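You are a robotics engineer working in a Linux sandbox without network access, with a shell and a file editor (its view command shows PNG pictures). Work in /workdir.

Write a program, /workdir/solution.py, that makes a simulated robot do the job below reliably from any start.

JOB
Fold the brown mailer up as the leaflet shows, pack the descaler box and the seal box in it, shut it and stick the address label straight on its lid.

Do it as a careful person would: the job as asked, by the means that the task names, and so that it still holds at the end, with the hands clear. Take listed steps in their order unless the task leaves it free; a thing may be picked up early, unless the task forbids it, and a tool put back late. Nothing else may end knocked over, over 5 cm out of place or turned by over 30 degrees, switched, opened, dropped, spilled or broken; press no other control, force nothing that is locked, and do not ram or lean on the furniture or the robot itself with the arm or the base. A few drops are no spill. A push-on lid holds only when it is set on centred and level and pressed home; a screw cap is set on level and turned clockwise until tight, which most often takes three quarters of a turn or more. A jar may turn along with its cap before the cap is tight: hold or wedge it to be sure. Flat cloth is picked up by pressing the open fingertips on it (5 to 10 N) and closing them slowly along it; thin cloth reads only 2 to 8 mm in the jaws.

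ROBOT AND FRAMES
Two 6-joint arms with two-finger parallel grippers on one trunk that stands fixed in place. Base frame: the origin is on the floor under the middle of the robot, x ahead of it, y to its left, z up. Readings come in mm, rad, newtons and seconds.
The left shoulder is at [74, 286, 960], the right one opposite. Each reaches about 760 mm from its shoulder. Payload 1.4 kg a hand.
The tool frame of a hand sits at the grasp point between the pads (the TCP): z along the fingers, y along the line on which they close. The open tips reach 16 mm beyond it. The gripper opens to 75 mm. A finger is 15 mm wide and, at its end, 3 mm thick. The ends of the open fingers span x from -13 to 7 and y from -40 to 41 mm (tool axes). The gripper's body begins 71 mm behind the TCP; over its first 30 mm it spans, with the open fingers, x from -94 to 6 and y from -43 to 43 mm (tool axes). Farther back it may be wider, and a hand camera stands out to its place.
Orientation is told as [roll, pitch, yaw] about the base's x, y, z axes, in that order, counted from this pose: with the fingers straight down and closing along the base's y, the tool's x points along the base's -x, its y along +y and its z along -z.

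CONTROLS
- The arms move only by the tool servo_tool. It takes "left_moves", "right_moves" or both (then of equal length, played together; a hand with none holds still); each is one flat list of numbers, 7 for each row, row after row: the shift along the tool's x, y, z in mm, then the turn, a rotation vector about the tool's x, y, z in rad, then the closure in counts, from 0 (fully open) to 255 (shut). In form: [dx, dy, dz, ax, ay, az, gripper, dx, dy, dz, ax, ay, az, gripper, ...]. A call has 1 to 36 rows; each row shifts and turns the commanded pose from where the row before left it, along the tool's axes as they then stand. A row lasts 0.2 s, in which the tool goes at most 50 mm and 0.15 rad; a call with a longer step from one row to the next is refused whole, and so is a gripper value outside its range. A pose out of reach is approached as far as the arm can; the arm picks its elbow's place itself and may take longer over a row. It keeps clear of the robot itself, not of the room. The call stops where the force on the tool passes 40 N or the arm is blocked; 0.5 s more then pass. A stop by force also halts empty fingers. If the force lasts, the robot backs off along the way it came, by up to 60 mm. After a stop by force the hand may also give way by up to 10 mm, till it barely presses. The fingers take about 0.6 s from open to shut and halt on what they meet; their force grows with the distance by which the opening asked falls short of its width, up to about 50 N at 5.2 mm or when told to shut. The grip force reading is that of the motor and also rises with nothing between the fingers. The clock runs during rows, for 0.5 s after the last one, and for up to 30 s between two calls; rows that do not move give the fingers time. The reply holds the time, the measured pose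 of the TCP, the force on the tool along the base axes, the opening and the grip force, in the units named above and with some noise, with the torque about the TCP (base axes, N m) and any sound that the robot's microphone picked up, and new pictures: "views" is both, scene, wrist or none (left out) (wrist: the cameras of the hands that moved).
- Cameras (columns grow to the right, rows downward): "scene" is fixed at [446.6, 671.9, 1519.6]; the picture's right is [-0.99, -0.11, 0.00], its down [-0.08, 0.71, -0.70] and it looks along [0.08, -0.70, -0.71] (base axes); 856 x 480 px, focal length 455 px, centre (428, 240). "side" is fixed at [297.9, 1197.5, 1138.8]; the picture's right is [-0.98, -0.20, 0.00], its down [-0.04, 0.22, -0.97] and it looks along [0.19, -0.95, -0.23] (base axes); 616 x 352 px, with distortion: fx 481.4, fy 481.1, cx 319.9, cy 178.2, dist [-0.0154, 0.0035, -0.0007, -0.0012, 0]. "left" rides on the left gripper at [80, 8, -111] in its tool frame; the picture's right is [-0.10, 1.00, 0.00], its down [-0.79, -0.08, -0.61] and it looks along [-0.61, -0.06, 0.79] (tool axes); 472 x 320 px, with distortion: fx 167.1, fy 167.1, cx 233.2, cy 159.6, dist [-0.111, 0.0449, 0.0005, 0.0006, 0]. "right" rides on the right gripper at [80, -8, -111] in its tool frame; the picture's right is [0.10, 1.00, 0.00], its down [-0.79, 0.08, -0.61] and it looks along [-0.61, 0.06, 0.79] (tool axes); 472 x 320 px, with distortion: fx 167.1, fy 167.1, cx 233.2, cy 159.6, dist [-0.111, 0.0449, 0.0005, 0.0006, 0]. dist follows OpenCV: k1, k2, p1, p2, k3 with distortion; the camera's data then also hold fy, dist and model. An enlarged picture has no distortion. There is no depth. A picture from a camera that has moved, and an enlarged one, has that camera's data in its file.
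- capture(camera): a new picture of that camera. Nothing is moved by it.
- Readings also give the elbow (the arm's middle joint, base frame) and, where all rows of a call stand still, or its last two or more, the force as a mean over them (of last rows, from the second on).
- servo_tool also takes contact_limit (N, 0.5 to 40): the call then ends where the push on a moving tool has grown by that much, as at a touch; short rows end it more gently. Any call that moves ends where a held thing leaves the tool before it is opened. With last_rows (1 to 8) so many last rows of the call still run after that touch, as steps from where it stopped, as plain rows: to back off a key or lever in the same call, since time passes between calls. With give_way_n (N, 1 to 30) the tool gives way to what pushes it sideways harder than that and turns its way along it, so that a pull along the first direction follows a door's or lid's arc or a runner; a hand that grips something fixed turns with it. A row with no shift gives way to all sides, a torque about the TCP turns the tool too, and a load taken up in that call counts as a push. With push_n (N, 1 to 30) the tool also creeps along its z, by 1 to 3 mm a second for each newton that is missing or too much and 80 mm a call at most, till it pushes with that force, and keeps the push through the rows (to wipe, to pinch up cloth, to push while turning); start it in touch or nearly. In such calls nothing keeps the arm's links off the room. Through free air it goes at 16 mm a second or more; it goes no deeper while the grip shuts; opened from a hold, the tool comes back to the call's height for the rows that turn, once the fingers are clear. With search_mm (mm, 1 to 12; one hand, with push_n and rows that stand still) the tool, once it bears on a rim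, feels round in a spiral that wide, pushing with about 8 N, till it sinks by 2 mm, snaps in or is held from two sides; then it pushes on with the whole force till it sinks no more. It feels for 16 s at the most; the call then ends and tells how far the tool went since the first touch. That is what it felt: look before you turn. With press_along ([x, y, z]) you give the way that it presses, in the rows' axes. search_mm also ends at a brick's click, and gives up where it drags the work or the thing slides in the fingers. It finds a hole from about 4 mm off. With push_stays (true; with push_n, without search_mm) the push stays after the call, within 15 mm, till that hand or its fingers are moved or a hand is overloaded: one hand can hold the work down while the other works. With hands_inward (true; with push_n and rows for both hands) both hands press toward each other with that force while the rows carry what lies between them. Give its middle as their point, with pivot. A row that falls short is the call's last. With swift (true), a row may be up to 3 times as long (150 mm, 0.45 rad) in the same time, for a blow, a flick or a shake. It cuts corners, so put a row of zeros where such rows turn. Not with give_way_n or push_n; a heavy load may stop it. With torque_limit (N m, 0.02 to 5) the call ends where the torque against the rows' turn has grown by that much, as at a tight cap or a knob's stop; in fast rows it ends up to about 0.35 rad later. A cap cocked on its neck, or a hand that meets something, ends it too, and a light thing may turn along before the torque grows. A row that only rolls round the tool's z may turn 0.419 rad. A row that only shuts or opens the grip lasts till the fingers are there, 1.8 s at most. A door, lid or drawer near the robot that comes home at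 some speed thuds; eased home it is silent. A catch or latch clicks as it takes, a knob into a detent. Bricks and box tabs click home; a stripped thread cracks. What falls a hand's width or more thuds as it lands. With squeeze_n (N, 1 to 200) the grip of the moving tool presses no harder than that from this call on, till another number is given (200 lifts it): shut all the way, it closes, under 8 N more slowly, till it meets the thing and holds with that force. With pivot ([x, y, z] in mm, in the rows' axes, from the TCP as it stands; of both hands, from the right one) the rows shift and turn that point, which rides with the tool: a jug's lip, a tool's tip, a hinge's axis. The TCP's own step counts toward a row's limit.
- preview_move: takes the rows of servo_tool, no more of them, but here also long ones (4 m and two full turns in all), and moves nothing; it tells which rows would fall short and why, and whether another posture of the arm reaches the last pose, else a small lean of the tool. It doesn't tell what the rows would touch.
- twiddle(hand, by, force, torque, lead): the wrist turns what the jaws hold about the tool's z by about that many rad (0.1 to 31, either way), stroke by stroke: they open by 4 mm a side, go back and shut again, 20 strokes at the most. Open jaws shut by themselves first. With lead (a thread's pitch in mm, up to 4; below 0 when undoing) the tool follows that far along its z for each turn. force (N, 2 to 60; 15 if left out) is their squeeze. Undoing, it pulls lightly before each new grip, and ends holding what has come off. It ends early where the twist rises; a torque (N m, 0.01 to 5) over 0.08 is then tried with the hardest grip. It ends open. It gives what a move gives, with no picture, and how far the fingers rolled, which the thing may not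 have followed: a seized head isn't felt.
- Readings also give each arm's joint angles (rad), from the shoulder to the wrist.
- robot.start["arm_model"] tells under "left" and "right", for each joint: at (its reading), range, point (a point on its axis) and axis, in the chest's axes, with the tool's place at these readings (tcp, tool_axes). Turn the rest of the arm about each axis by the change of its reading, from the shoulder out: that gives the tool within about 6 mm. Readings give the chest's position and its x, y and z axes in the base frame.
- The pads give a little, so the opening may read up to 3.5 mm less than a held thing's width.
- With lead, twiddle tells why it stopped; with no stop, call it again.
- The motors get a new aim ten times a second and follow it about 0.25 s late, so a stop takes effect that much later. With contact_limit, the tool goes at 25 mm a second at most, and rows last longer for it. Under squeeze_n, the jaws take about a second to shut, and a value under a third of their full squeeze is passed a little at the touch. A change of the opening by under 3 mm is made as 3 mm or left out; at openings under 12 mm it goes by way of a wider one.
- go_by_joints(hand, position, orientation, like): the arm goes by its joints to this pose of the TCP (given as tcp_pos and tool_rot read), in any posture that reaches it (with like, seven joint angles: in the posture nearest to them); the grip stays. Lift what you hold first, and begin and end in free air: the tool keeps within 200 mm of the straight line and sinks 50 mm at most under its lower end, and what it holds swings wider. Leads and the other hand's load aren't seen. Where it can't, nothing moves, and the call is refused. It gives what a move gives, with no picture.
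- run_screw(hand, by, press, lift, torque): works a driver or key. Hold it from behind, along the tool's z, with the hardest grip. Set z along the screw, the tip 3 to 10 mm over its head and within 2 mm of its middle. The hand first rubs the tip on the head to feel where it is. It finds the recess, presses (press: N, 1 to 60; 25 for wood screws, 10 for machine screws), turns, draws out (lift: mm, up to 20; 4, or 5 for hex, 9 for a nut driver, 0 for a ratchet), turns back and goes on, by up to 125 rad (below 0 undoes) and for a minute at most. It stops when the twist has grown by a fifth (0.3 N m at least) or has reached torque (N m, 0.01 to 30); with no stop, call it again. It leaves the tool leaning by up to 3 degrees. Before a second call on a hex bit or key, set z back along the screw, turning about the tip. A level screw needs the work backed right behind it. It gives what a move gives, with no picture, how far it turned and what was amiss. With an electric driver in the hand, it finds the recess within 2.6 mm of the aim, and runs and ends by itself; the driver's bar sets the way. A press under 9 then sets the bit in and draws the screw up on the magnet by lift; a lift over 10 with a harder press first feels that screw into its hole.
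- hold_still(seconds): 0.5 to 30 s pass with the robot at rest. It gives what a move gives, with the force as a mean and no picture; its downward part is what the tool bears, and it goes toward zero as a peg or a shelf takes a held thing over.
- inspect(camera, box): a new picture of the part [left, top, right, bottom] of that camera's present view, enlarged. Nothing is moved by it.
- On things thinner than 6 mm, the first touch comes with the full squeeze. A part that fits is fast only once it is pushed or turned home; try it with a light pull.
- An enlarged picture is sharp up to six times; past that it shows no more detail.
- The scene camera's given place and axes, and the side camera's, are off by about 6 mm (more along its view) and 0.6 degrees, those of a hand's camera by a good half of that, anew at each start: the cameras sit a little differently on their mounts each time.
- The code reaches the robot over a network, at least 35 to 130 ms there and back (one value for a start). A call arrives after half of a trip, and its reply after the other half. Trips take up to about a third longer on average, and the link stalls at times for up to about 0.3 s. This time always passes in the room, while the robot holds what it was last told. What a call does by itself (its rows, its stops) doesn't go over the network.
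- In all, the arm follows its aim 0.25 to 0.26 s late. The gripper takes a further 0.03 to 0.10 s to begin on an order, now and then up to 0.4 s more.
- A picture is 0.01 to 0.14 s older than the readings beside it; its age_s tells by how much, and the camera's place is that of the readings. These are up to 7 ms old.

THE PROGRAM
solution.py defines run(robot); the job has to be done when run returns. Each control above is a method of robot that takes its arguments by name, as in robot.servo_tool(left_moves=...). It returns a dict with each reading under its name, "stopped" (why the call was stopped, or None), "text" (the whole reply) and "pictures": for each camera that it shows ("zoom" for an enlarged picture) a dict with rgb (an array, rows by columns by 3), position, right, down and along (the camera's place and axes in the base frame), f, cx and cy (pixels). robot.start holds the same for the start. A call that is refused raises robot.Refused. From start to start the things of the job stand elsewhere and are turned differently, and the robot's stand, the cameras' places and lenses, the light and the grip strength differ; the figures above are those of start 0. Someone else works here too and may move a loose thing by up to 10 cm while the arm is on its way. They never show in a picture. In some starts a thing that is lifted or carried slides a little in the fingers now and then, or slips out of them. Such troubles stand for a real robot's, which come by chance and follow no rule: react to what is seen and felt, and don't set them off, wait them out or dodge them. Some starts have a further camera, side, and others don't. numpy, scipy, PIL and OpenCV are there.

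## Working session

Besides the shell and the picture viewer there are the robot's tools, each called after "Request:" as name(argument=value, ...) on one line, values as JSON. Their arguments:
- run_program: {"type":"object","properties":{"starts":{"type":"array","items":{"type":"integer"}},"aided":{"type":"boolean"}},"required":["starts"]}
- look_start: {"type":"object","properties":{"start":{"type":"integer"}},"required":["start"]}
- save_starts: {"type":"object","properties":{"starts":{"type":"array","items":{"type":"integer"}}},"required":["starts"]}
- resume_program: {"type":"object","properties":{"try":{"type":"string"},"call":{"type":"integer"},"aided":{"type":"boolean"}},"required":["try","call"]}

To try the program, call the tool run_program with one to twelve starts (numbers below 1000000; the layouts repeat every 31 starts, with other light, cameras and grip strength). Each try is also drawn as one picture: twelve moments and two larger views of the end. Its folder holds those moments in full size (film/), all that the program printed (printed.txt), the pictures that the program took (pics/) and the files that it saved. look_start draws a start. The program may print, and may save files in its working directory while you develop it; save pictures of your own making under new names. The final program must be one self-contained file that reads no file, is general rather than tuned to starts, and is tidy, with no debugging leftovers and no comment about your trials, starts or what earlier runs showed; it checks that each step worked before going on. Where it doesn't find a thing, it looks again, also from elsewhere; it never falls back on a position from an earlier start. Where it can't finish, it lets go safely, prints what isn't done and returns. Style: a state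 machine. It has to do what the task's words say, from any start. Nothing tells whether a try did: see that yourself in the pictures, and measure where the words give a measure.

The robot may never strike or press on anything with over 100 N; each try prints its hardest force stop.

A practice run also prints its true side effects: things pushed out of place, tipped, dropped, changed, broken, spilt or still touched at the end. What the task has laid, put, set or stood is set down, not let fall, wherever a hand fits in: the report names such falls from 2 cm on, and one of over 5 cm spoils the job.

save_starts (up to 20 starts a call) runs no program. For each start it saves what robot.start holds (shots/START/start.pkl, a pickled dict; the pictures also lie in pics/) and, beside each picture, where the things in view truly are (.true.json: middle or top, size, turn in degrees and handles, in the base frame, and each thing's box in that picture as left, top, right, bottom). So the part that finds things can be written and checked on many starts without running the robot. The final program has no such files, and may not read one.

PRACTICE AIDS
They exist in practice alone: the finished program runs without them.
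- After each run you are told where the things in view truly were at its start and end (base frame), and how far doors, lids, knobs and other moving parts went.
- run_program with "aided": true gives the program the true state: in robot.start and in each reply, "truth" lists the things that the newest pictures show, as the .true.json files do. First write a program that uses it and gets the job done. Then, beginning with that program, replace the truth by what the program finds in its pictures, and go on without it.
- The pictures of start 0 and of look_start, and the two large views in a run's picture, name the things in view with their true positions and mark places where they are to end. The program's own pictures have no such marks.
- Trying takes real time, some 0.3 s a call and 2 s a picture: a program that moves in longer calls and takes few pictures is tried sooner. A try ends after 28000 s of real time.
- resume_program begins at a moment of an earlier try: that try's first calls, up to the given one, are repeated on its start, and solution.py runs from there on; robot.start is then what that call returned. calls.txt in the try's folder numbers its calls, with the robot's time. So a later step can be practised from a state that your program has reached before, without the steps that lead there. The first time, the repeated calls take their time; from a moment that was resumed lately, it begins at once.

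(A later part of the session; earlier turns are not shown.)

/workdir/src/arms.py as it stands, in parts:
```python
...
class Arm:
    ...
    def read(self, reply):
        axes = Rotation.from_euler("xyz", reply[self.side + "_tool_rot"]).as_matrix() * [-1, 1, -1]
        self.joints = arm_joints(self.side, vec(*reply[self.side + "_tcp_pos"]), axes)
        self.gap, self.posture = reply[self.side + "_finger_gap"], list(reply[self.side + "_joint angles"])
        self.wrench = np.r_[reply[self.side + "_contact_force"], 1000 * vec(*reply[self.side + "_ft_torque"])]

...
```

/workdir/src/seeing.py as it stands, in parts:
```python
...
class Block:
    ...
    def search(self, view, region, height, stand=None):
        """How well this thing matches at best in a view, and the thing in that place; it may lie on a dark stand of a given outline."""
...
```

View /workdir/pics/m.png

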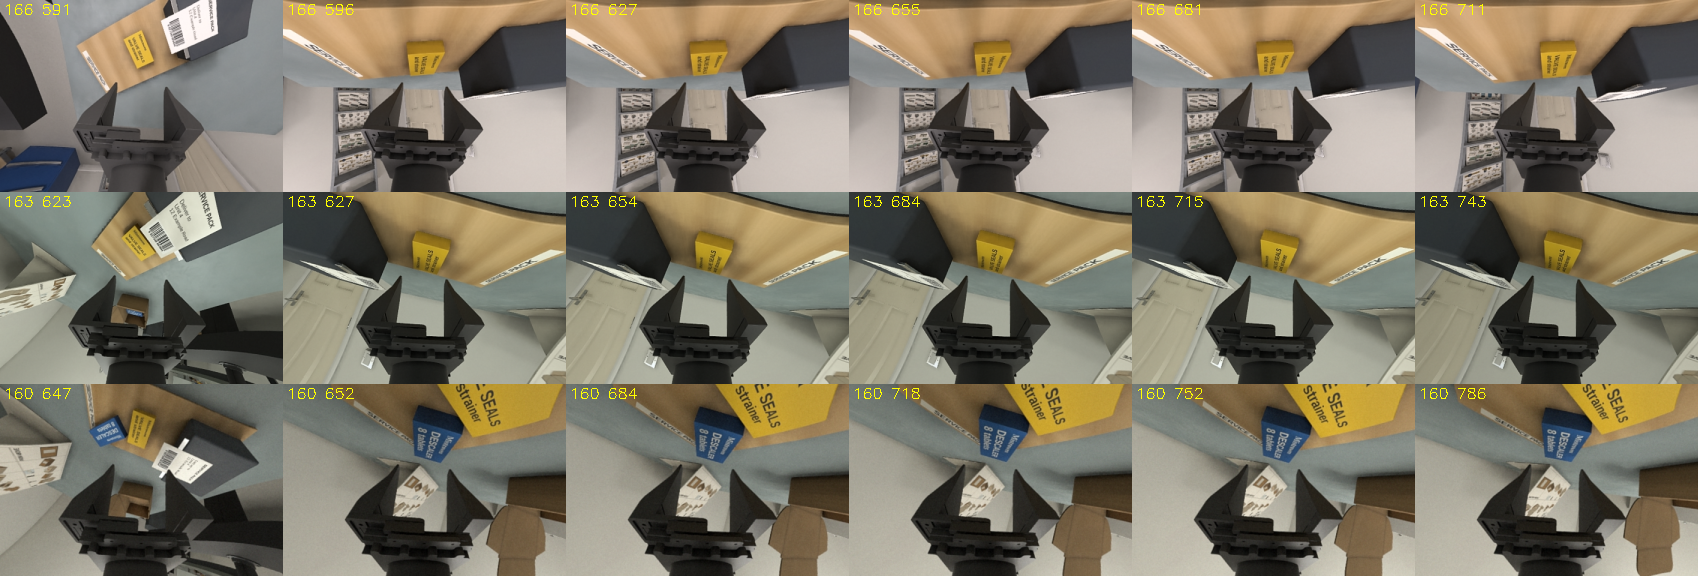

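```bash
cd /workdir && python3 - <<'EOF'
import cv2,numpy as np,glob
ims=[]
for s in (189,160,181,183,161,162,163,164,165,166,167,168):
    f=sorted(glob.glob(f'runs/136_start{s}/film/*.png'))[-1];im=cv2.imread(f);h,w=im.shape[:2]
    im=im[int(h*.36):int(h*.80),int(w*.44):int(w*.76)];im=cv2.resize(im,(360,280),interpolation=cv2.INTER_CUBIC);cv2.putText(im,str(s),(3,16),0,.6,(0,255,255),2);ims.append(im)
cv2.imwrite('pics/m.png',np.vstack([np.hstack(ims[k:k+4]) for k in (0,4,8)]))
EOF
grep -n "def lean_lid" -A110 src/folding.py | cut -d- -f2-
```

```text
566:    def lean_lid(self):
        """The underside of the fingers bears on the lid's top edge and draws it forward, so that the wings enter."""
        hands, place = self.hands, self.mailer.place

        def bearing(angle, off=0.0):
            state, axes = self.mailer.folded({"lid": angle}), place.axes @ leaning(0, max(48, angle), -V)
            lid = state.poses()["lid"][0]
            return Goal(state.point("lid", 0, FLAP_HINGE + 1.5, 0) - off * axes[:, 0], axes, 40, vec(7, 0, -2),
                        0 * Z if off else 1.3 * lid[:, 2] - 2.5 * lid[:, 1])

        start = self.mailer.angles["lid"]
        self.swing("left", bearing(start, 50))
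        hands.move(left=bearing(start, 12))
        hands.settle("left", within=2)
        for angles in np.array_split(np.linspace(start, 56, 12), 4):
            hands.move(speed=60, left=[bearing(angle) for angle in angles])
            self.show(f"lean {angles[-1]:.0f}", "left")
        hands.move(speed=80, left=[bearing(45).but(force=(0, 0, 0)), bearing(30, 5), bearing(25, 50)])
        self.mailer.angles["lid"] = 30
        self.park("left")
        self.look({"lid": 15, "flap": 15})

    def tuck_lid(self):
        """With the right hand behind the box, one left finger folds the flap in while the other leads the lid down."""
        hands, place = self.hands, self.mailer.place
        stops = [touching(place(70, HALF_DEPTH + 13 + lean / 5, 0), place.axes @ leaning(steep, lean, -V), -Z)
                 for lean in (0, 4, 8, 12, 16) for steep in (-42, -35, -49)]
        stop = max(stops, key=lambda stop: min(8, self.room("right", [stop, stop.shifted(70 * unit(Z - stop.axes[:, 2]))], self.fixtures)))
        self.pin("right", stop.point, stop.axes, force=9, way=70 * unit(Z - stop.axes[:, 2]))
        self.show("backstop", "right")

        def straddling(lid, flap, lean, slack=0.0, back=0.0, down=0.0, off=0.0):
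            state, axes = self.mailer.folded({"lid": lid, "flap": flap}), place.axes @ about(U, lean) @ leaning(18, 0, -U)
            backward = np.sign(axes[:, 1] @ place.axes[:, 1])
            spot, inward = state.point("flap", 34, FLAP_HINGE + 45, -off), state.poses()["lid"][0][:, 2]
            gap = min(OPEN, slack + backward * (state.point("lid", 0, FLAP_HINGE, 0) - spot) @ inward / (axes[:, 1] @ inward))
            return Goal(spot, axes, gap, TIP + vec(7, -backward * gap / 2, 0), place.axes @ vec(0, back, -down))

        def pressing(lid, lean, gap, force):
            state, axes = self.mailer.folded({"lid": lid}), place.axes @ about(U, lean) @ leaning(18, 0, -U)
            at = TIP + vec(7, gap / 2 * np.sign(axes[:, 1] @ place.axes[:, 1]), 0)
            return Goal(state.point("lid", 34, FLAP_HINGE - 52, 0), axes, gap, at, -force * Z)

        lid, flap = self.mailer.angles["lid"], self.mailer.angles["flap"]
        ready = straddling(lid, flap, 8, OPEN, off=8)
        self.swing("left", ready.shifted(40 * Z))
        hands.move(left=ready)
        hands.settle("left", within=2)
        for angle, *rest in ((29, flap + 10, 4, OPEN, 0.3, 0.7), *TUCK):
            hands.track("left", [straddling(max(angle, lid + 2), *rest)], speed=40)
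            self.show(f"tuck {angle:.0f} {rest[0]:.0f}", "left", "right")
        for state in ((73, 22, 57, 4.5), (75, 6, 57, 4.5), (78, 3, OPEN, 4.5), (90, 3, OPEN, 5), (90, 3, OPEN, 10)):
            hands.move(speed=40, dwell=1, left=pressing(*state))
            self.show(f"pressed {state}", "left")
        self.lift_off("left", 110 * Z)
        self.lift_off("right")
        self.look_at_lid()

    def press_lid(self):
        """Presses the lid home near its front edge; tells how much higher than on a shut lid the fingertips come to rest."""
        place, arm = self.mailer.place, self.hands["left"]
        self.pin("left", place(0, -40, WALL + CARD / 2), place.axes @ leaning(0, 0, -V), force=10)
        proud = -arm.miss()[2]
        self.show(f"proud {proud:.1f}", "left")
        self.lift_off("left")
        return proud

    def look_at_lid(self):
        """Looks whether the lid has stayed down, and if it has not, how its flap stands."""
        self.mailer.angles.update(lid=90, flap=90)
        self.park("left", "right")
        self.look({"lid": 25}, 12)
        if self.mailer.angles["lid"] < LID_IS_TUCKED:
            self.mailer.angles["flap"] = 60
            self.look_closer("left", self.mailer.place(0, -HALF_DEPTH, WALL), {"lid": 25, "flap": 40})
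            self.park("left")

    def crease_flap(self, side):
        def holding(state, share):
            goal = state.gripping("flap", (0, 288), -SIGN[side] * np.tan(np.radians(62 - 10 * share)) * U)
            return goal.but(force=-2 * state.poses()["lid"][0][:, 2])

        self.look({"lid": 8, "flap": 5})
        states = [{"lid": lid, "flap": flap} for lid, flap in ((-18, 35), (-32, 70), (-40, 96), (-44, 116))]
        self.crease(side, holding, states, {"lid": -15, "flap": 55})
        self.look({"lid": 10, "flap": 20})
```

View /workdir/pics/m.png

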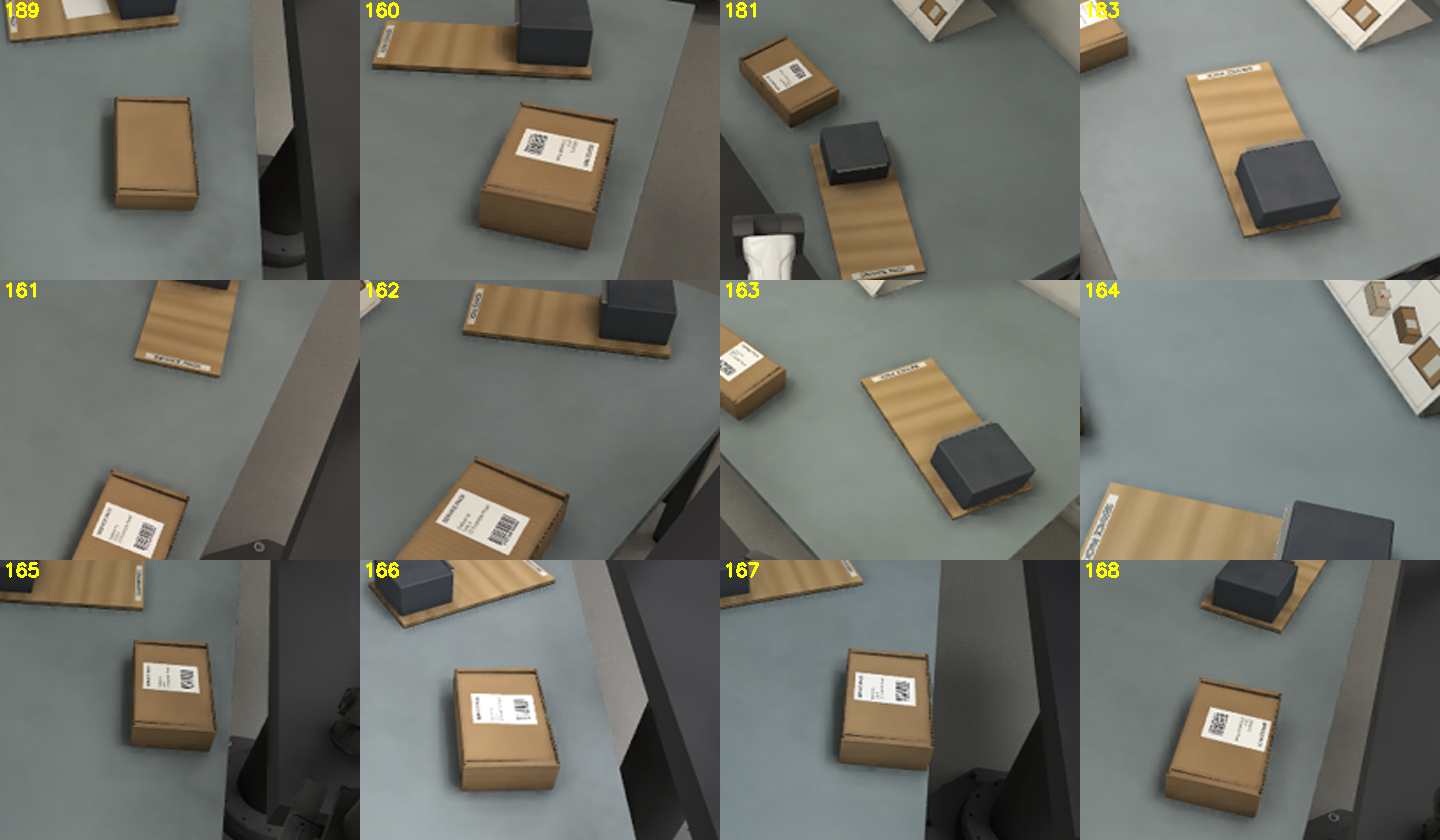

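```bash
cd /workdir && for s in 165 162 168 167; do ls runs/136_start$s/pics | grep "zoom.png" | sort -n | tail -22 | tr '\n' ' '; echo; done; grep -n "TUCK\b" src/folding.py | head -3; grep -n "^TUCK" -A4 src/folding.py
```

```text
782_zoom.png 786_zoom.png 788_zoom.png 811_zoom.png 826_zoom.png 829_zoom.png 855_zoom.png 888_zoom.png 905_zoom.png 937_zoom.png 943_zoom.png 963_zoom.png 973_zoom.png 985_zoom.png 1000_zoom.png 1004_zoom.png 1006_zoom.png 1034_zoom.png 1045_zoom.png 1060_zoom.png 1061_zoom.png 1125_zoom.png 
619_zoom.png 635_zoom.png 655_zoom.png 669_zoom.png 672_zoom.png 699_zoom.png 730_zoom.png 754_zoom.png 783_zoom.png 792_zoom.png 808_zoom.png 818_zoom.png 830_zoom.png 840_zoom.png 854_zoom.png 858_zoom.png 860_zoom.png 892_zoom.png 900_zoom.png 914_zoom.png 915_zoom.png 980_zoom.png 
505_zoom.png 536_zoom.png 562_zoom.png 601_zoom.png 620_zoom.png 636_zoom.png 651_zoom.png 654_zoom.png 682_zoom.png 716_zoom.png 739_zoom.png 770_zoom.png 778_zoom.png 797_zoom.png 808_zoom.png 819_zoom.png 830_zoom.png 858_zoom.png 868_zoom.png 882_zoom.png 883_zoom.png 958_zoom.png 
451_zoom.png 477_zoom.png 519_zoom.png 540_zoom.png 579_zoom.png 596_zoom.png 619_zoom.png 633_zoom.png 636_zoom.png 666_zoom.png 699_zoom.png 720_zoom.png 750_zoom.png 756_zoom.png 778_zoom.png 788_zoom.png 800_zoom.png 828_zoom.png 836_zoom.png 849_zoom.png 850_zoom.png 919_zoom.png 
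23:TUCK = (  # the lid's and the flap's angle, the fingers' lean and slack, and the force backward and downward
614:        for angle, *rest in ((29, flap + 10, 4, OPEN, 0.3, 0.7), *TUCK):
23:TUCK = (  # the lid's and the flap's angle, the fingers' lean and slack, and the force backward and downward
24-    (42, 78, 0, 20, 1.3, 1.6), (46, 92, 3, 10, 2.2, 2), (48, 106, 10, 5, 2.8, 2), (50, 118, 18, 3, 3, 1.8),
25-    (58, 118, 26, 2, 2.4, 2.2), (66, 120, 33, 2, 2, 2.6), (72, 124, 36, 2, 1.5, 3))
26-
27-
```

```bash
cd /workdir && python3 - <<'EOF'
import cv2,numpy as np,json
rows=[]
for s,ns in ((165,(963,973,985,1000,1004,1006)),(162,(808,818,830,840,854,860)),(168,(797,808,819,830,858,868)),(167,(778,788,800,828,836,849))):
    r=[]
    for n in ns:
        im=cv2.imread(f'runs/136_start{s}/pics/{n}_zoom.png');h,w=im.shape[:2];im=im[:,w//2-h//2:w//2+h//2];im=cv2.resize(im,(280,280),interpolation=cv2.INTER_AREA);cv2.putText(im,f'{s} {n}',(3,14),0,.5,(0,255,255),1);r.append(im)
    rows.append(np.hstack(r))
cv2.imwrite('pics/m.png',np.vstack(rows))
EOF
```

```text
(no output)
```

View /workdir/pics/m.png

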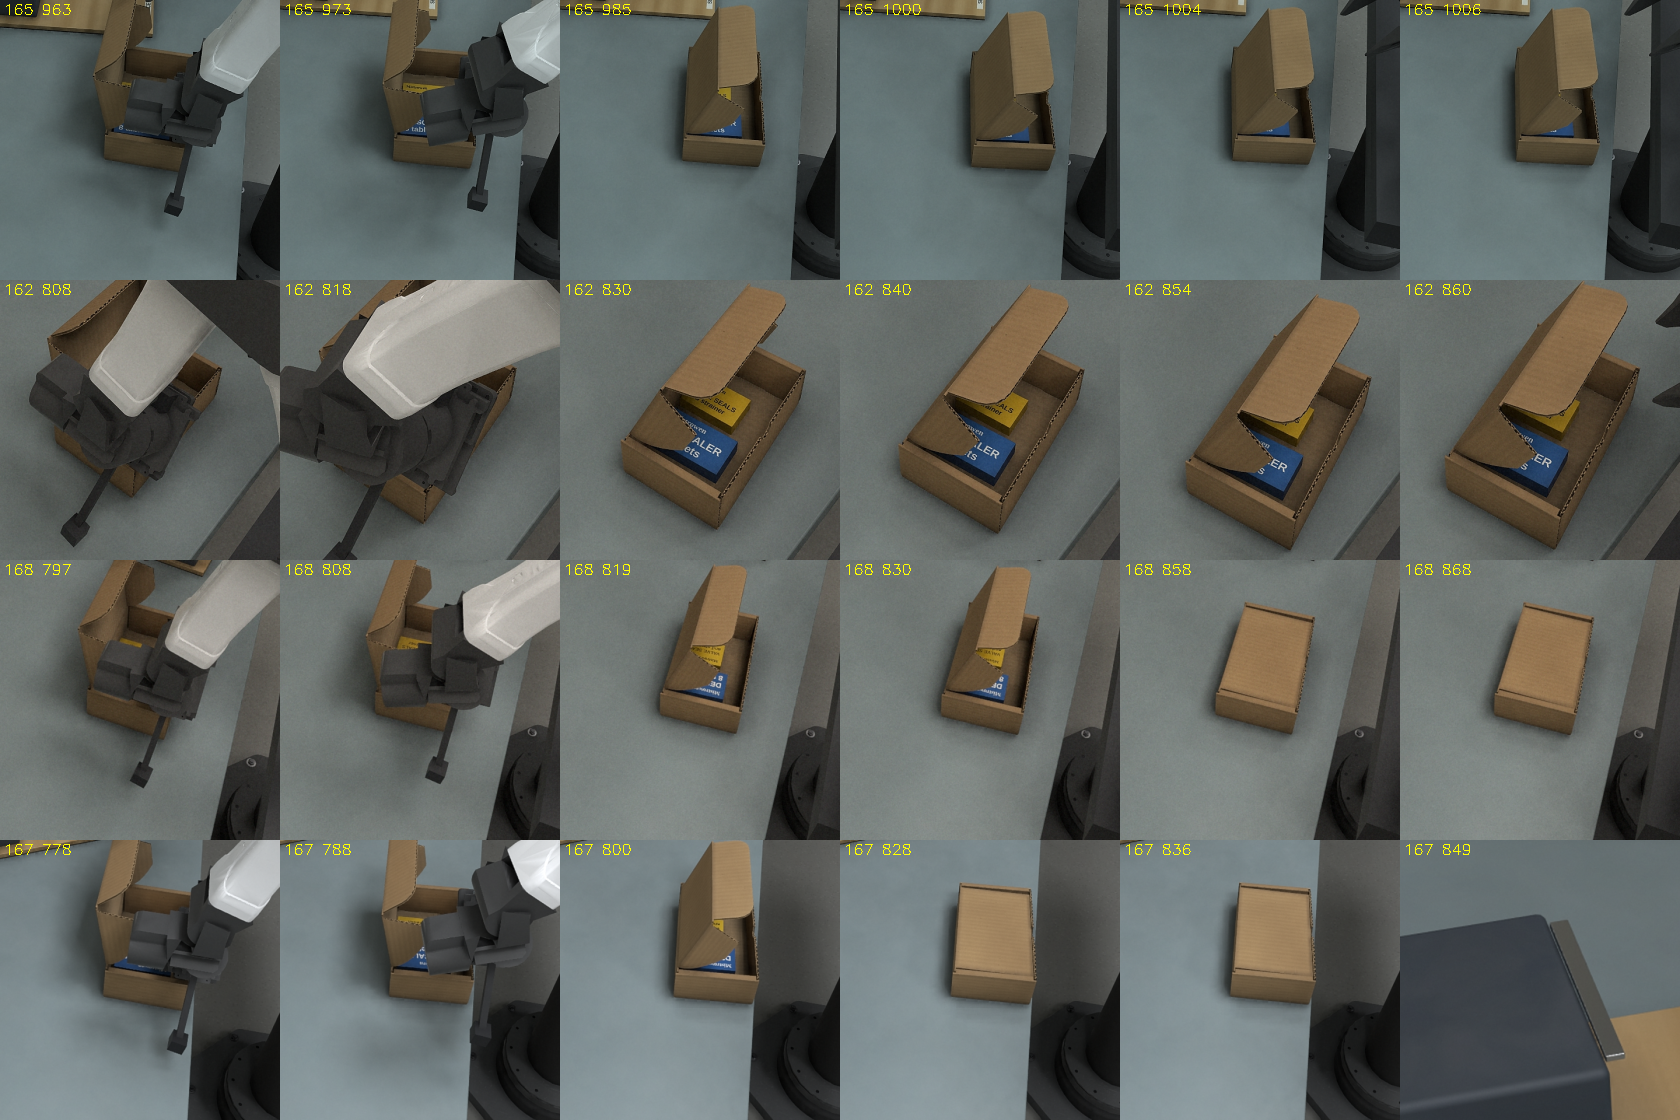

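```bash
cd /workdir; ls runs/*/log.txt | wc -l; f=$(ls -t runs/*/log.txt | head -1); grep -n "shutting" $f | head; python3 - <<'EOF'
import glob,re,os
for f in sorted(glob.glob('runs/1[0-3]*/log.txt')):
    L=open(f).read().split('\n')
    idx=[i for i,l in enumerate(L) if 'shutting' in l or 'pressing_lid' in l]
    if not idx: continue
    out=[]
    for i in idx[:6]:
        prev=next((L[k] for k in range(i-1,0,-1) if 'look' in L[k]),'')
        out.append(prev.strip()[:110])
    print(f.split('/')[1]); 
    for o in out[:1]: print('    ',o)
    break
EOF
```

```text
148
105_start13
     
```

```bash
cd /workdir && grep -n -i "shut" runs/132_start146/log.txt | head -5; for f in $(ls runs/1[0-3]*/log.txt); do grep -q shutting $f && echo $f; done | wc -l; f=$(for f in $(ls runs/1[0-3]*/log.txt); do grep -q shutting $f && echo $f; done | tail -1); echo $f; n=$(grep -n shutting $f | head -1 | cut -d: -f1); sed -n "$((n-4)),$((n+14))p" $f | cut -c1-220; grep -n "def note_look" -A12 src/dev.py
```

```text
148:#398 shut 4 g21.8 |r e-1,-4,-4 F4,-0,1 o33 | 387,252,742 y-77 B=91 F=90 lbe?-43 lfe=-1 LID?-15 rbe=89 rfe=89 RI=110 RO=90 RT=69
206:#504 shut 4 g22.0 |l e1,-0,1 F-4,2,-3 o19 | 403,225,741 y-83 B?89 F=87 lbe=89 lfe=89 LI=109 LO=89 LT=69 LID?-15 rbe=89 rfe=90 RI=99 RO=90 RT=80
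210:#510 shut 5.5 g22.1 |l e0,-1,-0 F-5,1,-2 o26 | 403,226,741 y-83 B?89 F=87 lbe=89 lfe=89 LI=109 LO=89 LT=69 LID?-15 rbe=89 rfe=89 RI=99 RO=90 RT=80
214:#516 shut 3 g21.8 |l e-0,-2,-0 F-3,1,-1 o13 | 403,226,741 y-83 B?89 F=87 lbe=89 lfe=89 LI=109 LO=89 LT=69 LID?-15 rbe=89 rfe=89 RI=99 RO=90 RT=80
218:#522 shut 7 g22.2 |l e-1,0,0 F-7,-0,0 o32 | 402,228,741 y-83 B?89 F=87 lbe=89 lfe=89 LI=109 LO=89 LT=69 LID?-15 rbe=89 rfe=89 RI=99 RO=90 RT=80
67
runs/132_start146/log.txt
#889 MARK placing_for_lid t1391 | 386,173,742 y-88 B=90 F=88 lbe=89 lfe=89 LI=97 lw?90 LO=89 LT=81 LID=-13 rbe?89 rfe=89 RI?101 rw=90 RO?89 RT?77 TF=51
checkpoint placing_for_lid call 889
#894 set down |l e-0,0,1 F0,1,1 o4 g2.4 | 372,198,745 y-85 t2 B=90 F=89 lbe=89 lfe=89 LI=97 lw=90 LO=89 LT=81 LID?-13 rbe?89 rfe=89 RI=101 rw?90 RO?89 RT=77 TF?51
#899   seen q0.77 [373.1 192.3] -86.3 lid=-15 flap=53 | 371,198,741 y-86 B=90 F=89 lbe=89 lfe=89 LI=97 lw=90 LO=89 LT=81 LID=-14 rbe?89 rfe?89 RI?101 rw?90 RO?89 RT=77 TF=51
#899 MARK shutting t1407 | 371,198,741 y-86 B=90 F=89 lbe=89 lfe=89 LI=97 lw=90 LO=89 LT=81 LID=-14 rbe?89 rfe?89 RI?101 rw?90 RO?89 RT=77 TF=51
checkpoint shutting call 899
#902 lean -2 |l e-2,0,-3 F-0,-2,-1 o22 | 371,198,741 y-86 B=91 F?89 lbe=89 lfe?89 LI=97 lw=90 LO?89 LT=81 LID=-1 rbe=89 rfe?89 RI=101 rw=90 RO?89 RT=77 TF=54
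#903 lean 17 |l e-2,-1,-4 F-0,-2,-0 o16 | 371,198,741 y-86 B=91 F=89 lbe=89 lfe?89 LI=97 lw=90 LO?89 LT=81 LID=18 rbe?89 rfe?89 RI=101 rw=90 RO?89 RT=77 TF=53
#904 lean 37 |l e-2,4,1 F-0,-1,-1 o15 | 366,198,741 y-86 B=91 F=89 lbe?89 lfe?89 LI=97 lw=90 LO=89 LT=81 LID=32 rbe?89 rfe?89 RI=101 rw=90 RO?89 RT=77 TF=53
#905 lean 56 |l e-2,4,3 F-0,-1,-0 o11 | 366,198,741 y-86 B=91 F=89 lbe?89 lfe=89 LI=97 lw=90 LO?89 LT=81 LID=51 rbe?89 rfe?89 RI=101 rw=90 RO?89 RT=77 TF=53
#908   seen q0.92 [364.9 190.8] -86.5 lid=25 flap=55 | 362,196,741 y-85 B?91 F?89 lbe=89 lfe=89 LI=97 lw=90 LO=89 LT=81 LID?24 rbe?89 rfe?89 RI?101 rw?90 RO?89 RT?77 TF=53
#908 MARK shutting t1426 | 362,196,741 y-85 B?91 F?89 lbe=89 lfe=89 LI=97 lw=90 LO=89 LT=81 LID?24 rbe?89 rfe?89 RI?101 rw?90 RO?89 RT?77 TF=53
checkpoint shutting2 call 908
#913 backstop |r e-1,-0,1 F0,-0,-10 o69 | 362,196,741 y-85 B=91 F=89 lbe=89 lfe?89 LI=97 lw?90 LO?89 LT?81 LID=24 rbe=89 rfe=89 RI=101 rw=90 RO=89 RT=77 TF?53
#917 tuck 29 65 |l e-1,-2,-0 F0,0,-2 o3 |r e-1,-0,1 F0,-0,-10 o69 | 362,196,741 y-85 B=91 F=89 lbe?89 lfe?89 LI?97 lw=90 LO?89 LT?81 LID=29 rbe=89 rfe=89 RI=101 rw=90 RO=89 RT=77 TF=61
#918 tuck 42 78 |l e-0,3,0 F1,1,-3 o6 |r e-1,-0,1 F0,-0,-10 o69 | 362,196,741 y-85 B=91 F=89 lbe?89 lfe?89 LI?97 lw=90 LO?89 LT?81 LID=39 rbe=89 rfe=89 RI=101 rw=90 RO=89 RT=77 TF=81
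#919 tuck 46 92 |l e2,1,-2 F0,2,-2 o10 |r e-1,0,1 F-0,-0,-10 o70 | 366,196,741 y-84 B=91 F=89 lbe?89 lfe?89 LI?97 lw=90 LO?89 LT?81 LID=47 rbe=89 rfe=89 RI=101 rw=90 RO=89 RT=77 TF=88
#920 tuck 48 106 |l e1,1,-0 F0,2,-2 o12 |r e-1,0,1 F-0,-0,-10 o70 | 367,197,741 y-84 B=91 F=89 lbe?89 lfe?89 LI?97 lw=90 LO?89 LT?81 LID=48 rbe=89 rfe=89 RI=101 rw=90 RO=89 RT=77 TF=101
#921 tuck 50 118 |l e1,-2,-0 F-0,3,-2 o13 |r e-1,0,1 F-0,-0,-10 o70 | 367,197,741 y-85 B=90 F=89 lbe?89 lfe?89 LI?97 lw=90 LO?89 LT?81 LID=51 rbe=89 rfe=89 RI=101 rw=90 RO=89 RT=77 TF=110
43:    def note_look(s,views,mailer,share,sure):
44-        m=mailer;print('#%d   seen q%.2f'%(s.spy.n,share),m.place.origin[:2],'%.1f'%m.place.yaw,' '.join('%s=%.0f'%(''.join(w[0] for w in n.split()) if ' ' in n else n,m.angles[n]) for n in sure),'|',s.spy.angles());s.overlay(views,'v',mailer)
45-        pickle.dump(([(dict(vars(v.camera),image=np.uint8(v.camera.image)),v.hidden) for v in views],s.mailer,dict(sure),s.drift,mailer,share,s.spy.angles(),getattr(s,'reached','')),open('look_%04d.pkl'%s.spy.n,'wb'))
46-    def note_trouble(s):
47-        msg='#%d TROUBLE %s %s'%(s.spy.n,sys.exc_info()[1],[l.strip().split(', line ')[-1] for l in traceback.format_exc().split('\n') if 'File' in l][1:-1]);print(msg);s.troubles_seen=getattr(s,'troubles_seen',[])+['#%d %s: %s'%(s.spy.n,getattr(s,'reached',''),str(sys.exc_info()[1])[:90])]
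48-        s.show('trouble','left','right')
49-        if s.mailer: s.snap()
50-        if len(s.troubles_seen)>=getattr(s,'most',99): raise Stop()
51-    def note(s,text,thing=None,view=None):
52-        if not text: return
53-        if thing is not None:
54-            t={**s.spy.known,**s.spy.things()}.get(thing.name);text+=' %s %.1f'%(thing.place.origin,thing.place.yaw)
55-            if t: text+=' true %s %s'%(t['centre'],t['yaw'])
```

```bash
cd /workdir && python3 - <<'EOF'
import glob,re,os
for f in sorted(glob.glob('runs/1[0-3][0-9]_*/log.txt')):
    L=open(f).read().split('\n');out=[]
    for i,l in enumerate(L):
        if re.match(r'#\d+ lean ',l):
            m=re.search(r'lean (-?\d+) .*\| (\d+),\d+,\d+ .*LID.(-?\d+)',l)
            if m: out.append('%s>%s@%s'%(m[1],m[3],m[2]))
            if ' lean 56' in l:
                s=next((x for x in L[i:i+4] if 'seen' in x),'');m=re.search(r'lid=(-?\d+) flap=(-?\d+) \| (\d+).*LID.(-?\d+)',s)
                if m: out.append('[saw %s true %s x%s]'%(m[1],m[4],m[3]))
    if out and int(f[5:8])>=108: print(f.split('/')[1],' '.join(out))
EOF
```

```text
110_start62 -1>3@377 18>21@376 37>32@367 56>51@367
110_start63 0>3@389 19>20@388 37>31@381 56>50@380
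110_start65 1>2@391 20>19@391 38>35@391 56>53@391
110_start67 2>2@380 20>19@380 38>32@377 56>49@377
110_start68 -1>2@375 18>20@374 37>31@365 56>50@364
112_start70 1>1@382 20>18@382 38>33@380 56>51@380 [saw 28 true 24 x377]
112_start71 -0>2@386 19>18@383 37>29@375 56>50@376 [saw 26 true 23 x373]
112_start76 -1>2@376 18>19@373 37>31@367 56>51@367 [saw 24 true 24 x362]
112_start79 -1>3@381 18>21@381 37>32@373 56>51@373 [saw 25 true 24 x369]
114_start70 2>1@382 20>18@382 38>33@382 56>52@381 [saw 28 true 24 x379]
115_start64 5>7@378 22>24@378 39>37@378 56>53@378 [saw 18 true 18 x374] 25>30@374 35>36@372 46>44@370 56>53@369 [saw 22 true 20 x363]
115_start72 5>7@367 22>24@367 39>37@366 56>52@365 [saw 19 true 17 x361] 26>29@361 36>35@359 46>43@358 56>51@358 [saw 21 true 19 x353]
115_start80 -1>8@372 18>25@372 37>39@369 56>55@368 [saw 18 true 22 x365] 25>32@363 35>40@361 46>47@359 56>55@358 [saw 22 true 24 x355]
115_start81 3>4@374 20>24@374 38>38@372 56>54@372 [saw 22 true 20 x368]
115_start84 7>7@378 23>22@378 40>35@378 56>51@378 [saw 19 true 15 x372] 26>27@372 36>34@370 46>41@369 56>50@369 [saw 21 true 17 x364]
115_start85 2>2@382 20>19@382 38>35@381 56>51@381 [saw 24 true 22 x376]
117_start87 5>7@372 22>23@372 39>38@371 56>53@370 [saw 20 true 18 x367]
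117_start88 6>5@379 22>21@379 39>35@379 56>51@378 [saw 21 true 17 x375]
117_start89 6>9@396 22>26@396 39>39@395 56>54@394 [saw 21 true 20 x391]
117_start90 2>6@376 20>23@376 38>39@376 56>54@375 [saw 20 true 20 x371]
117_start91 3>3@384 21>19@384 38>35@384 56>51@384 [saw 26 true 24 x382]
119_start101 4>4@385 21>22@385 39>37@383 56>51@382 [saw 19 true 15 x378] 26>29@377 36>36@374 46>44@374 56>52@373 [saw 21 true 17 x371]
119_start102 -2>6@387 17>25@387 37>39@382 56>56@381 [saw 17 true 21 x376] 24>33@376 35>40@372 45>47@371 56>56@370 [saw 19 true 23 x366] 26>34@365 36>41@363 46>47@361 56>55@360 [saw 22 true 25 x358]
119_start104 2>3@386 20>21@386 38>36@385 56>53@385 [saw 21 true 20 x381]
119_start92 2>3@377 20>21@377 38>37@376 56>52@375 [saw 21 true 18 x372]
119_start93 0>4@379 19>22@378 37>34@372 56>50@372 [saw 19 true 18 x367] 26>30@367 36>36@363 46>43@362 56>52@361 [saw 22 true 21 x358]
119_start94 3>3@389 21>22@389 38>38@389 56>54@388 [saw 21 true 20 x385]
119_start95 4>3@373 22>20@373 39>36@373 56>51@373 [saw 21 true 17 x370]
119_start96 4>6@397 21>23@397 39>36@395 56>52@394 [saw 21 true 18 x390]
119_start98 1>5@382 19>24@382 38>36@375 56>53@375 [saw 19 true 19 x371] 26>30@371 36>37@367 46>44@366 56>52@366 [saw 21 true 21 x363]
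119_start99 2>3@377 20>20@377 38>36@376 56>52@376 [saw 20 true 18 x372]
120_start103 -1>3@369 18>22@369 37>37@366 56>54@366 [saw 19 true 20 x361] 26>31@361 36>37@359 46>45@359 56>53@358 [saw 21 true 21 x355]
120_start105 2>3@391 20>21@391 38>35@390 56>52@390 [saw 20 true 17 x387]
120_start106 0>6@370 19>17@359 37>31@356 56>47@356 [saw 20 true 16 x348]
120_start107 2>2@372 20>20@372 38>35@371 56>51@370 [saw 19 true 16 x367] 26>28@367 36>35@365 46>43@364 56>51@363 [saw 21 true 18 x359]
120_start108 4>4@379 22>21@379 39>36@379 56>51@379 [saw 21 true 17 x375]
120_start109 3>4@381 21>21@381 38>36@381 56>52@381 [saw 20 true 18 x377] 26>29@376 36>37@375 46>44@374 56>52@373 [saw 21 true 20 x370]
120_start110 0>4@378 19>22@378 37>35@374 56>52@373 [saw 19 true 18 x369] 26>30@368 36>37@366 46>44@365 56>53@364 [saw 21 true 20 x360]
120_start111 1>1@380 19>20@380 38>36@379 56>52@379 [saw 21 true 18 x375]
120_start112 1>4@372 19>22@372 38>37@372 56>52@371 [saw 19 true 18 x368] 26>30@368 36>36@365 46>44@365 56>52@364 [saw 20 true 19 x359]
120_start113 -2>2@391 17>20@389 37>33@383 56>52@383 [saw 24 true 25 x379]
120_start114 0>3@368 19>22@368 37>34@364 56>51@364 [saw 18 true 16 x357] 25>27@357 35>35@356 46>42@354 56>52@354 [saw 20 true 18 x349] 26>27@349 36>35@348 46>42@347 56>51@346 [saw 21 true 19 x342]
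120_start115 2>4@379 20>22@379 38>37@379 56>53@378 [saw 19 true 18 x374] 26>31@373 36>38@371 46>45@369 56>54@368 [saw 22 true 21 x365]
122_start123 4>5@372 21>21@372 39>37@372 56>53@372 [saw 19 true 18 x369] 25>29@368 36>36@366 46>43@364 56>53@363 [saw 21 true 20 x360]
122_start127 2>2@396 20>21@396 38>35@394 56>51@394 [saw 22 true 19 x391]
122_start128 2>3@375 20>20@375 38>34@375 56>50@373 [saw 22 true 18 x371]
122_start129 -1>4@378 18>23@378 37>35@370 56>53@370 [saw 24 true 25 x367]
122_start130 -0>3@377 19>18@369 37>29@362 56>45@362 [saw 21 true 18 x358]
122_start131 -2>-2@366 18>16@366 37>32@365 56>51@364 [saw 26 true 24 x361]
122_start133 3>6@390 20>22@390 38>38@390 56>54@389 [saw 20 true 19 x387] 26>31@386 36>37@384 46>45@382 56>53@382 [saw 21 true 21 x379]
122_start134 3>3@367 20>20@367 38>36@367 56>52@366 [saw 19 true 16 x363] 26>28@363 36>35@361 46>42@359 56>51@359 [saw 21 true 18 x355]
122_start135 2>3@385 20>20@385 38>36@385 56>52@385 [saw 21 true 18 x381]
122_start154 2>4@378 20>22@378 38>37@377 56>53@376 [saw 19 true 19 x372] 25>30@372 36>37@369 46>44@368 56>52@367 [saw 20 true 20 x364]
132_start126 -0>3@372 19>22@372 37>36@367 56>53@367 [saw 24 true 23 x364]
132_start139 3>4@374 21>21@374 38>36@374 56>52@373 [saw 19 true 17 x370] 25>28@370 36>36@370 46>42@367 56>51@366 [saw 20 true 18 x363]
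132_start141 18>18@381 37>33@378 56>52@378 [saw 26 true 25 x374]
132_start143 1>2@376 19>20@376 38>36@375 56>52@374 [saw 19 true 18 x369] 26>30@369 36>36@366 46>44@366 56>53@366 [saw 21 true 20 x361]
132_start145 -2>1@367 17>20@367 37>36@365 56>55@365 [saw 25 true 26 x361]
132_start146 -2>-1@371 17>18@371 37>32@366 56>51@366 [saw 25 true 24 x362]
```

```bash
cd /workdir && python3 - <<'EOF'
import glob,re,collections
D=collections.defaultdict(list)
for f in sorted(glob.glob('runs/1[0-3][0-9]_*/log.txt')):
    L=open(f).read().split('\n');way=None
    for i,l in enumerate(L):
        m=re.search(r'grasp (-?\d+) \((\d+), (\d+), (-?\d+), (\d+)\)',l)
        if m: way=(int(m[3]),abs(int(m[4])))
        if way and re.match(r'#\d+ astride \|r',l):
            m=re.search(r'e(-?\d+),(-?\d+),(-?\d+) F(-?\d+),(-?\d+),(-?\d+)',l)
            c=next((x for x in L[i:i+3] if ' closed ' in x),None)
            if c: D[way].append((int(m[3]),int(m[6])))
            way=None
for k in sorted(D): print(k,sorted(D[k]))
EOF
grep -n "def show" -A10 src/dev.py | cut -c1-260; grep -n "BLOCKED =\|BLOCKED," src/*.py
```

```text
(32, 0) [(0, -4)]
(32, 11) [(4, -7), (6, -5), (6, -4), (7, -14), (7, -8)]
(38, 0) [(-3, 1), (-2, 0), (-2, 0), (-1, -2), (-1, -2), (-1, -1), (-1, -1), (-1, -1), (-1, -1), (-1, -1), (-1, -1), (-1, 0), (-1, 0), (-1, 1), (-1, 1), (0, -3), (0, -3), (0, -3), (0, -3), (0, -2), (0, -2), (0, -2), (0, -2), (0, -2), (0, -2), (0, -2), (0, -2), (0, -2), (0, -2), (0, -2), (0, -2), (0, -2), (0, -2), (0, -1), (0, -1), (0, -1), (0, -1), (0, -1), (0, -1), (0, -1), (0, -1), (0, -1), (0, -1), (0, -1), (0, -1), (0, -1), (0, -1), (0, 0), (0, 0), (0, 0), (0, 0), (0, 0), (0, 1), (1, -7), (1, -4), (1, -2), (1, -2), (1, -2), (1, -2), (1, -2), (1, -2), (1, -2), (1, -1), (1, -1), (1, -1), (1, -1),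 (1, -1), (1, -1), (1, -1), (2, -2), (2, 0), (18, -14)]
(38, 6) [(3, -3), (3, -3)]
(38, 11) [(3, -4), (3, -2), (4, -4), (4, -3), (5, -13), (5, -8), (5, -8), (5, -7), (5, -6), (5, -6), (5, -6), (5, -5), (5, -5), (5, -5), (5, -5), (5, -4), (5, -4), (5, -4), (5, -4), (5, -4), (5, -4), (5, -3), (6, -18), (6, -12), (6, -9), (6, -7), (6, -7), (6, -7), (6, -6), (6, -5), (6, -5), (6, -5), (6, -5), (6, -4), (6, -4), (6, -4), (6, -3), (7, -6), (7, -6), (7, -5), (7, -5), (7, -5), (7, -4), (7, -4), (7, -3), (8, -5), (8, -4), (8, -3), (9, -5), (9, -5)]
(44, 0) [(0, -1), (1, -2), (1, -1), (3, -3)]
(44, 6) [(4, -3), (10, -4)]
(44, 11) [(5, -5), (6, -7), (7, -3), (8, -5), (8, -3), (9, -4)]
33:    def show(s,tag,*sides):
34-        o='#%d %s'%(s.spy.n,tag);f=lambda v:','.join('%.0f'%x for x in v)
35-        for h in sides:
36-            a=s.hands[h];M=s.mailer.place.axes if s.mailer else np.eye(3);o+=' |%s e%s F%s'%(h[0],f(-a.miss()[:3]@M),f(a.push()@M))+' o%.0f'%np.linalg.norm(arm_points(h,a.aim)[0]-arm_points(h,a.joints)[0])+(' g%.1f'%a.gap if abs(a.gap-a.goal.gap)>1.5 else '
37-        print(o,'|',s.spy.angles())
38-    def tell(s,tag=''):
39-        m=s.mailer;print('   seen',tag,m.place.origin[:2],'%.1f'%m.place.yaw,' '.join('%s=%.0f'%(''.join(w[0] for w in n.split()) if ' ' in n else n,a) for n,a in m.angles.items() if abs(a)>=1))
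40-    def look(s,*a,**k):
41-        s.drift=k.get('drift',a[1] if len(a)>1 else 8.0)
42-        if not s.dry: Job.look(s,*a,**k)
43-    def note_look(s,views,mailer,share,sure):
src/arms.py:14:BLOCKED = 4.5  # N, more than the joints' friction explains
```

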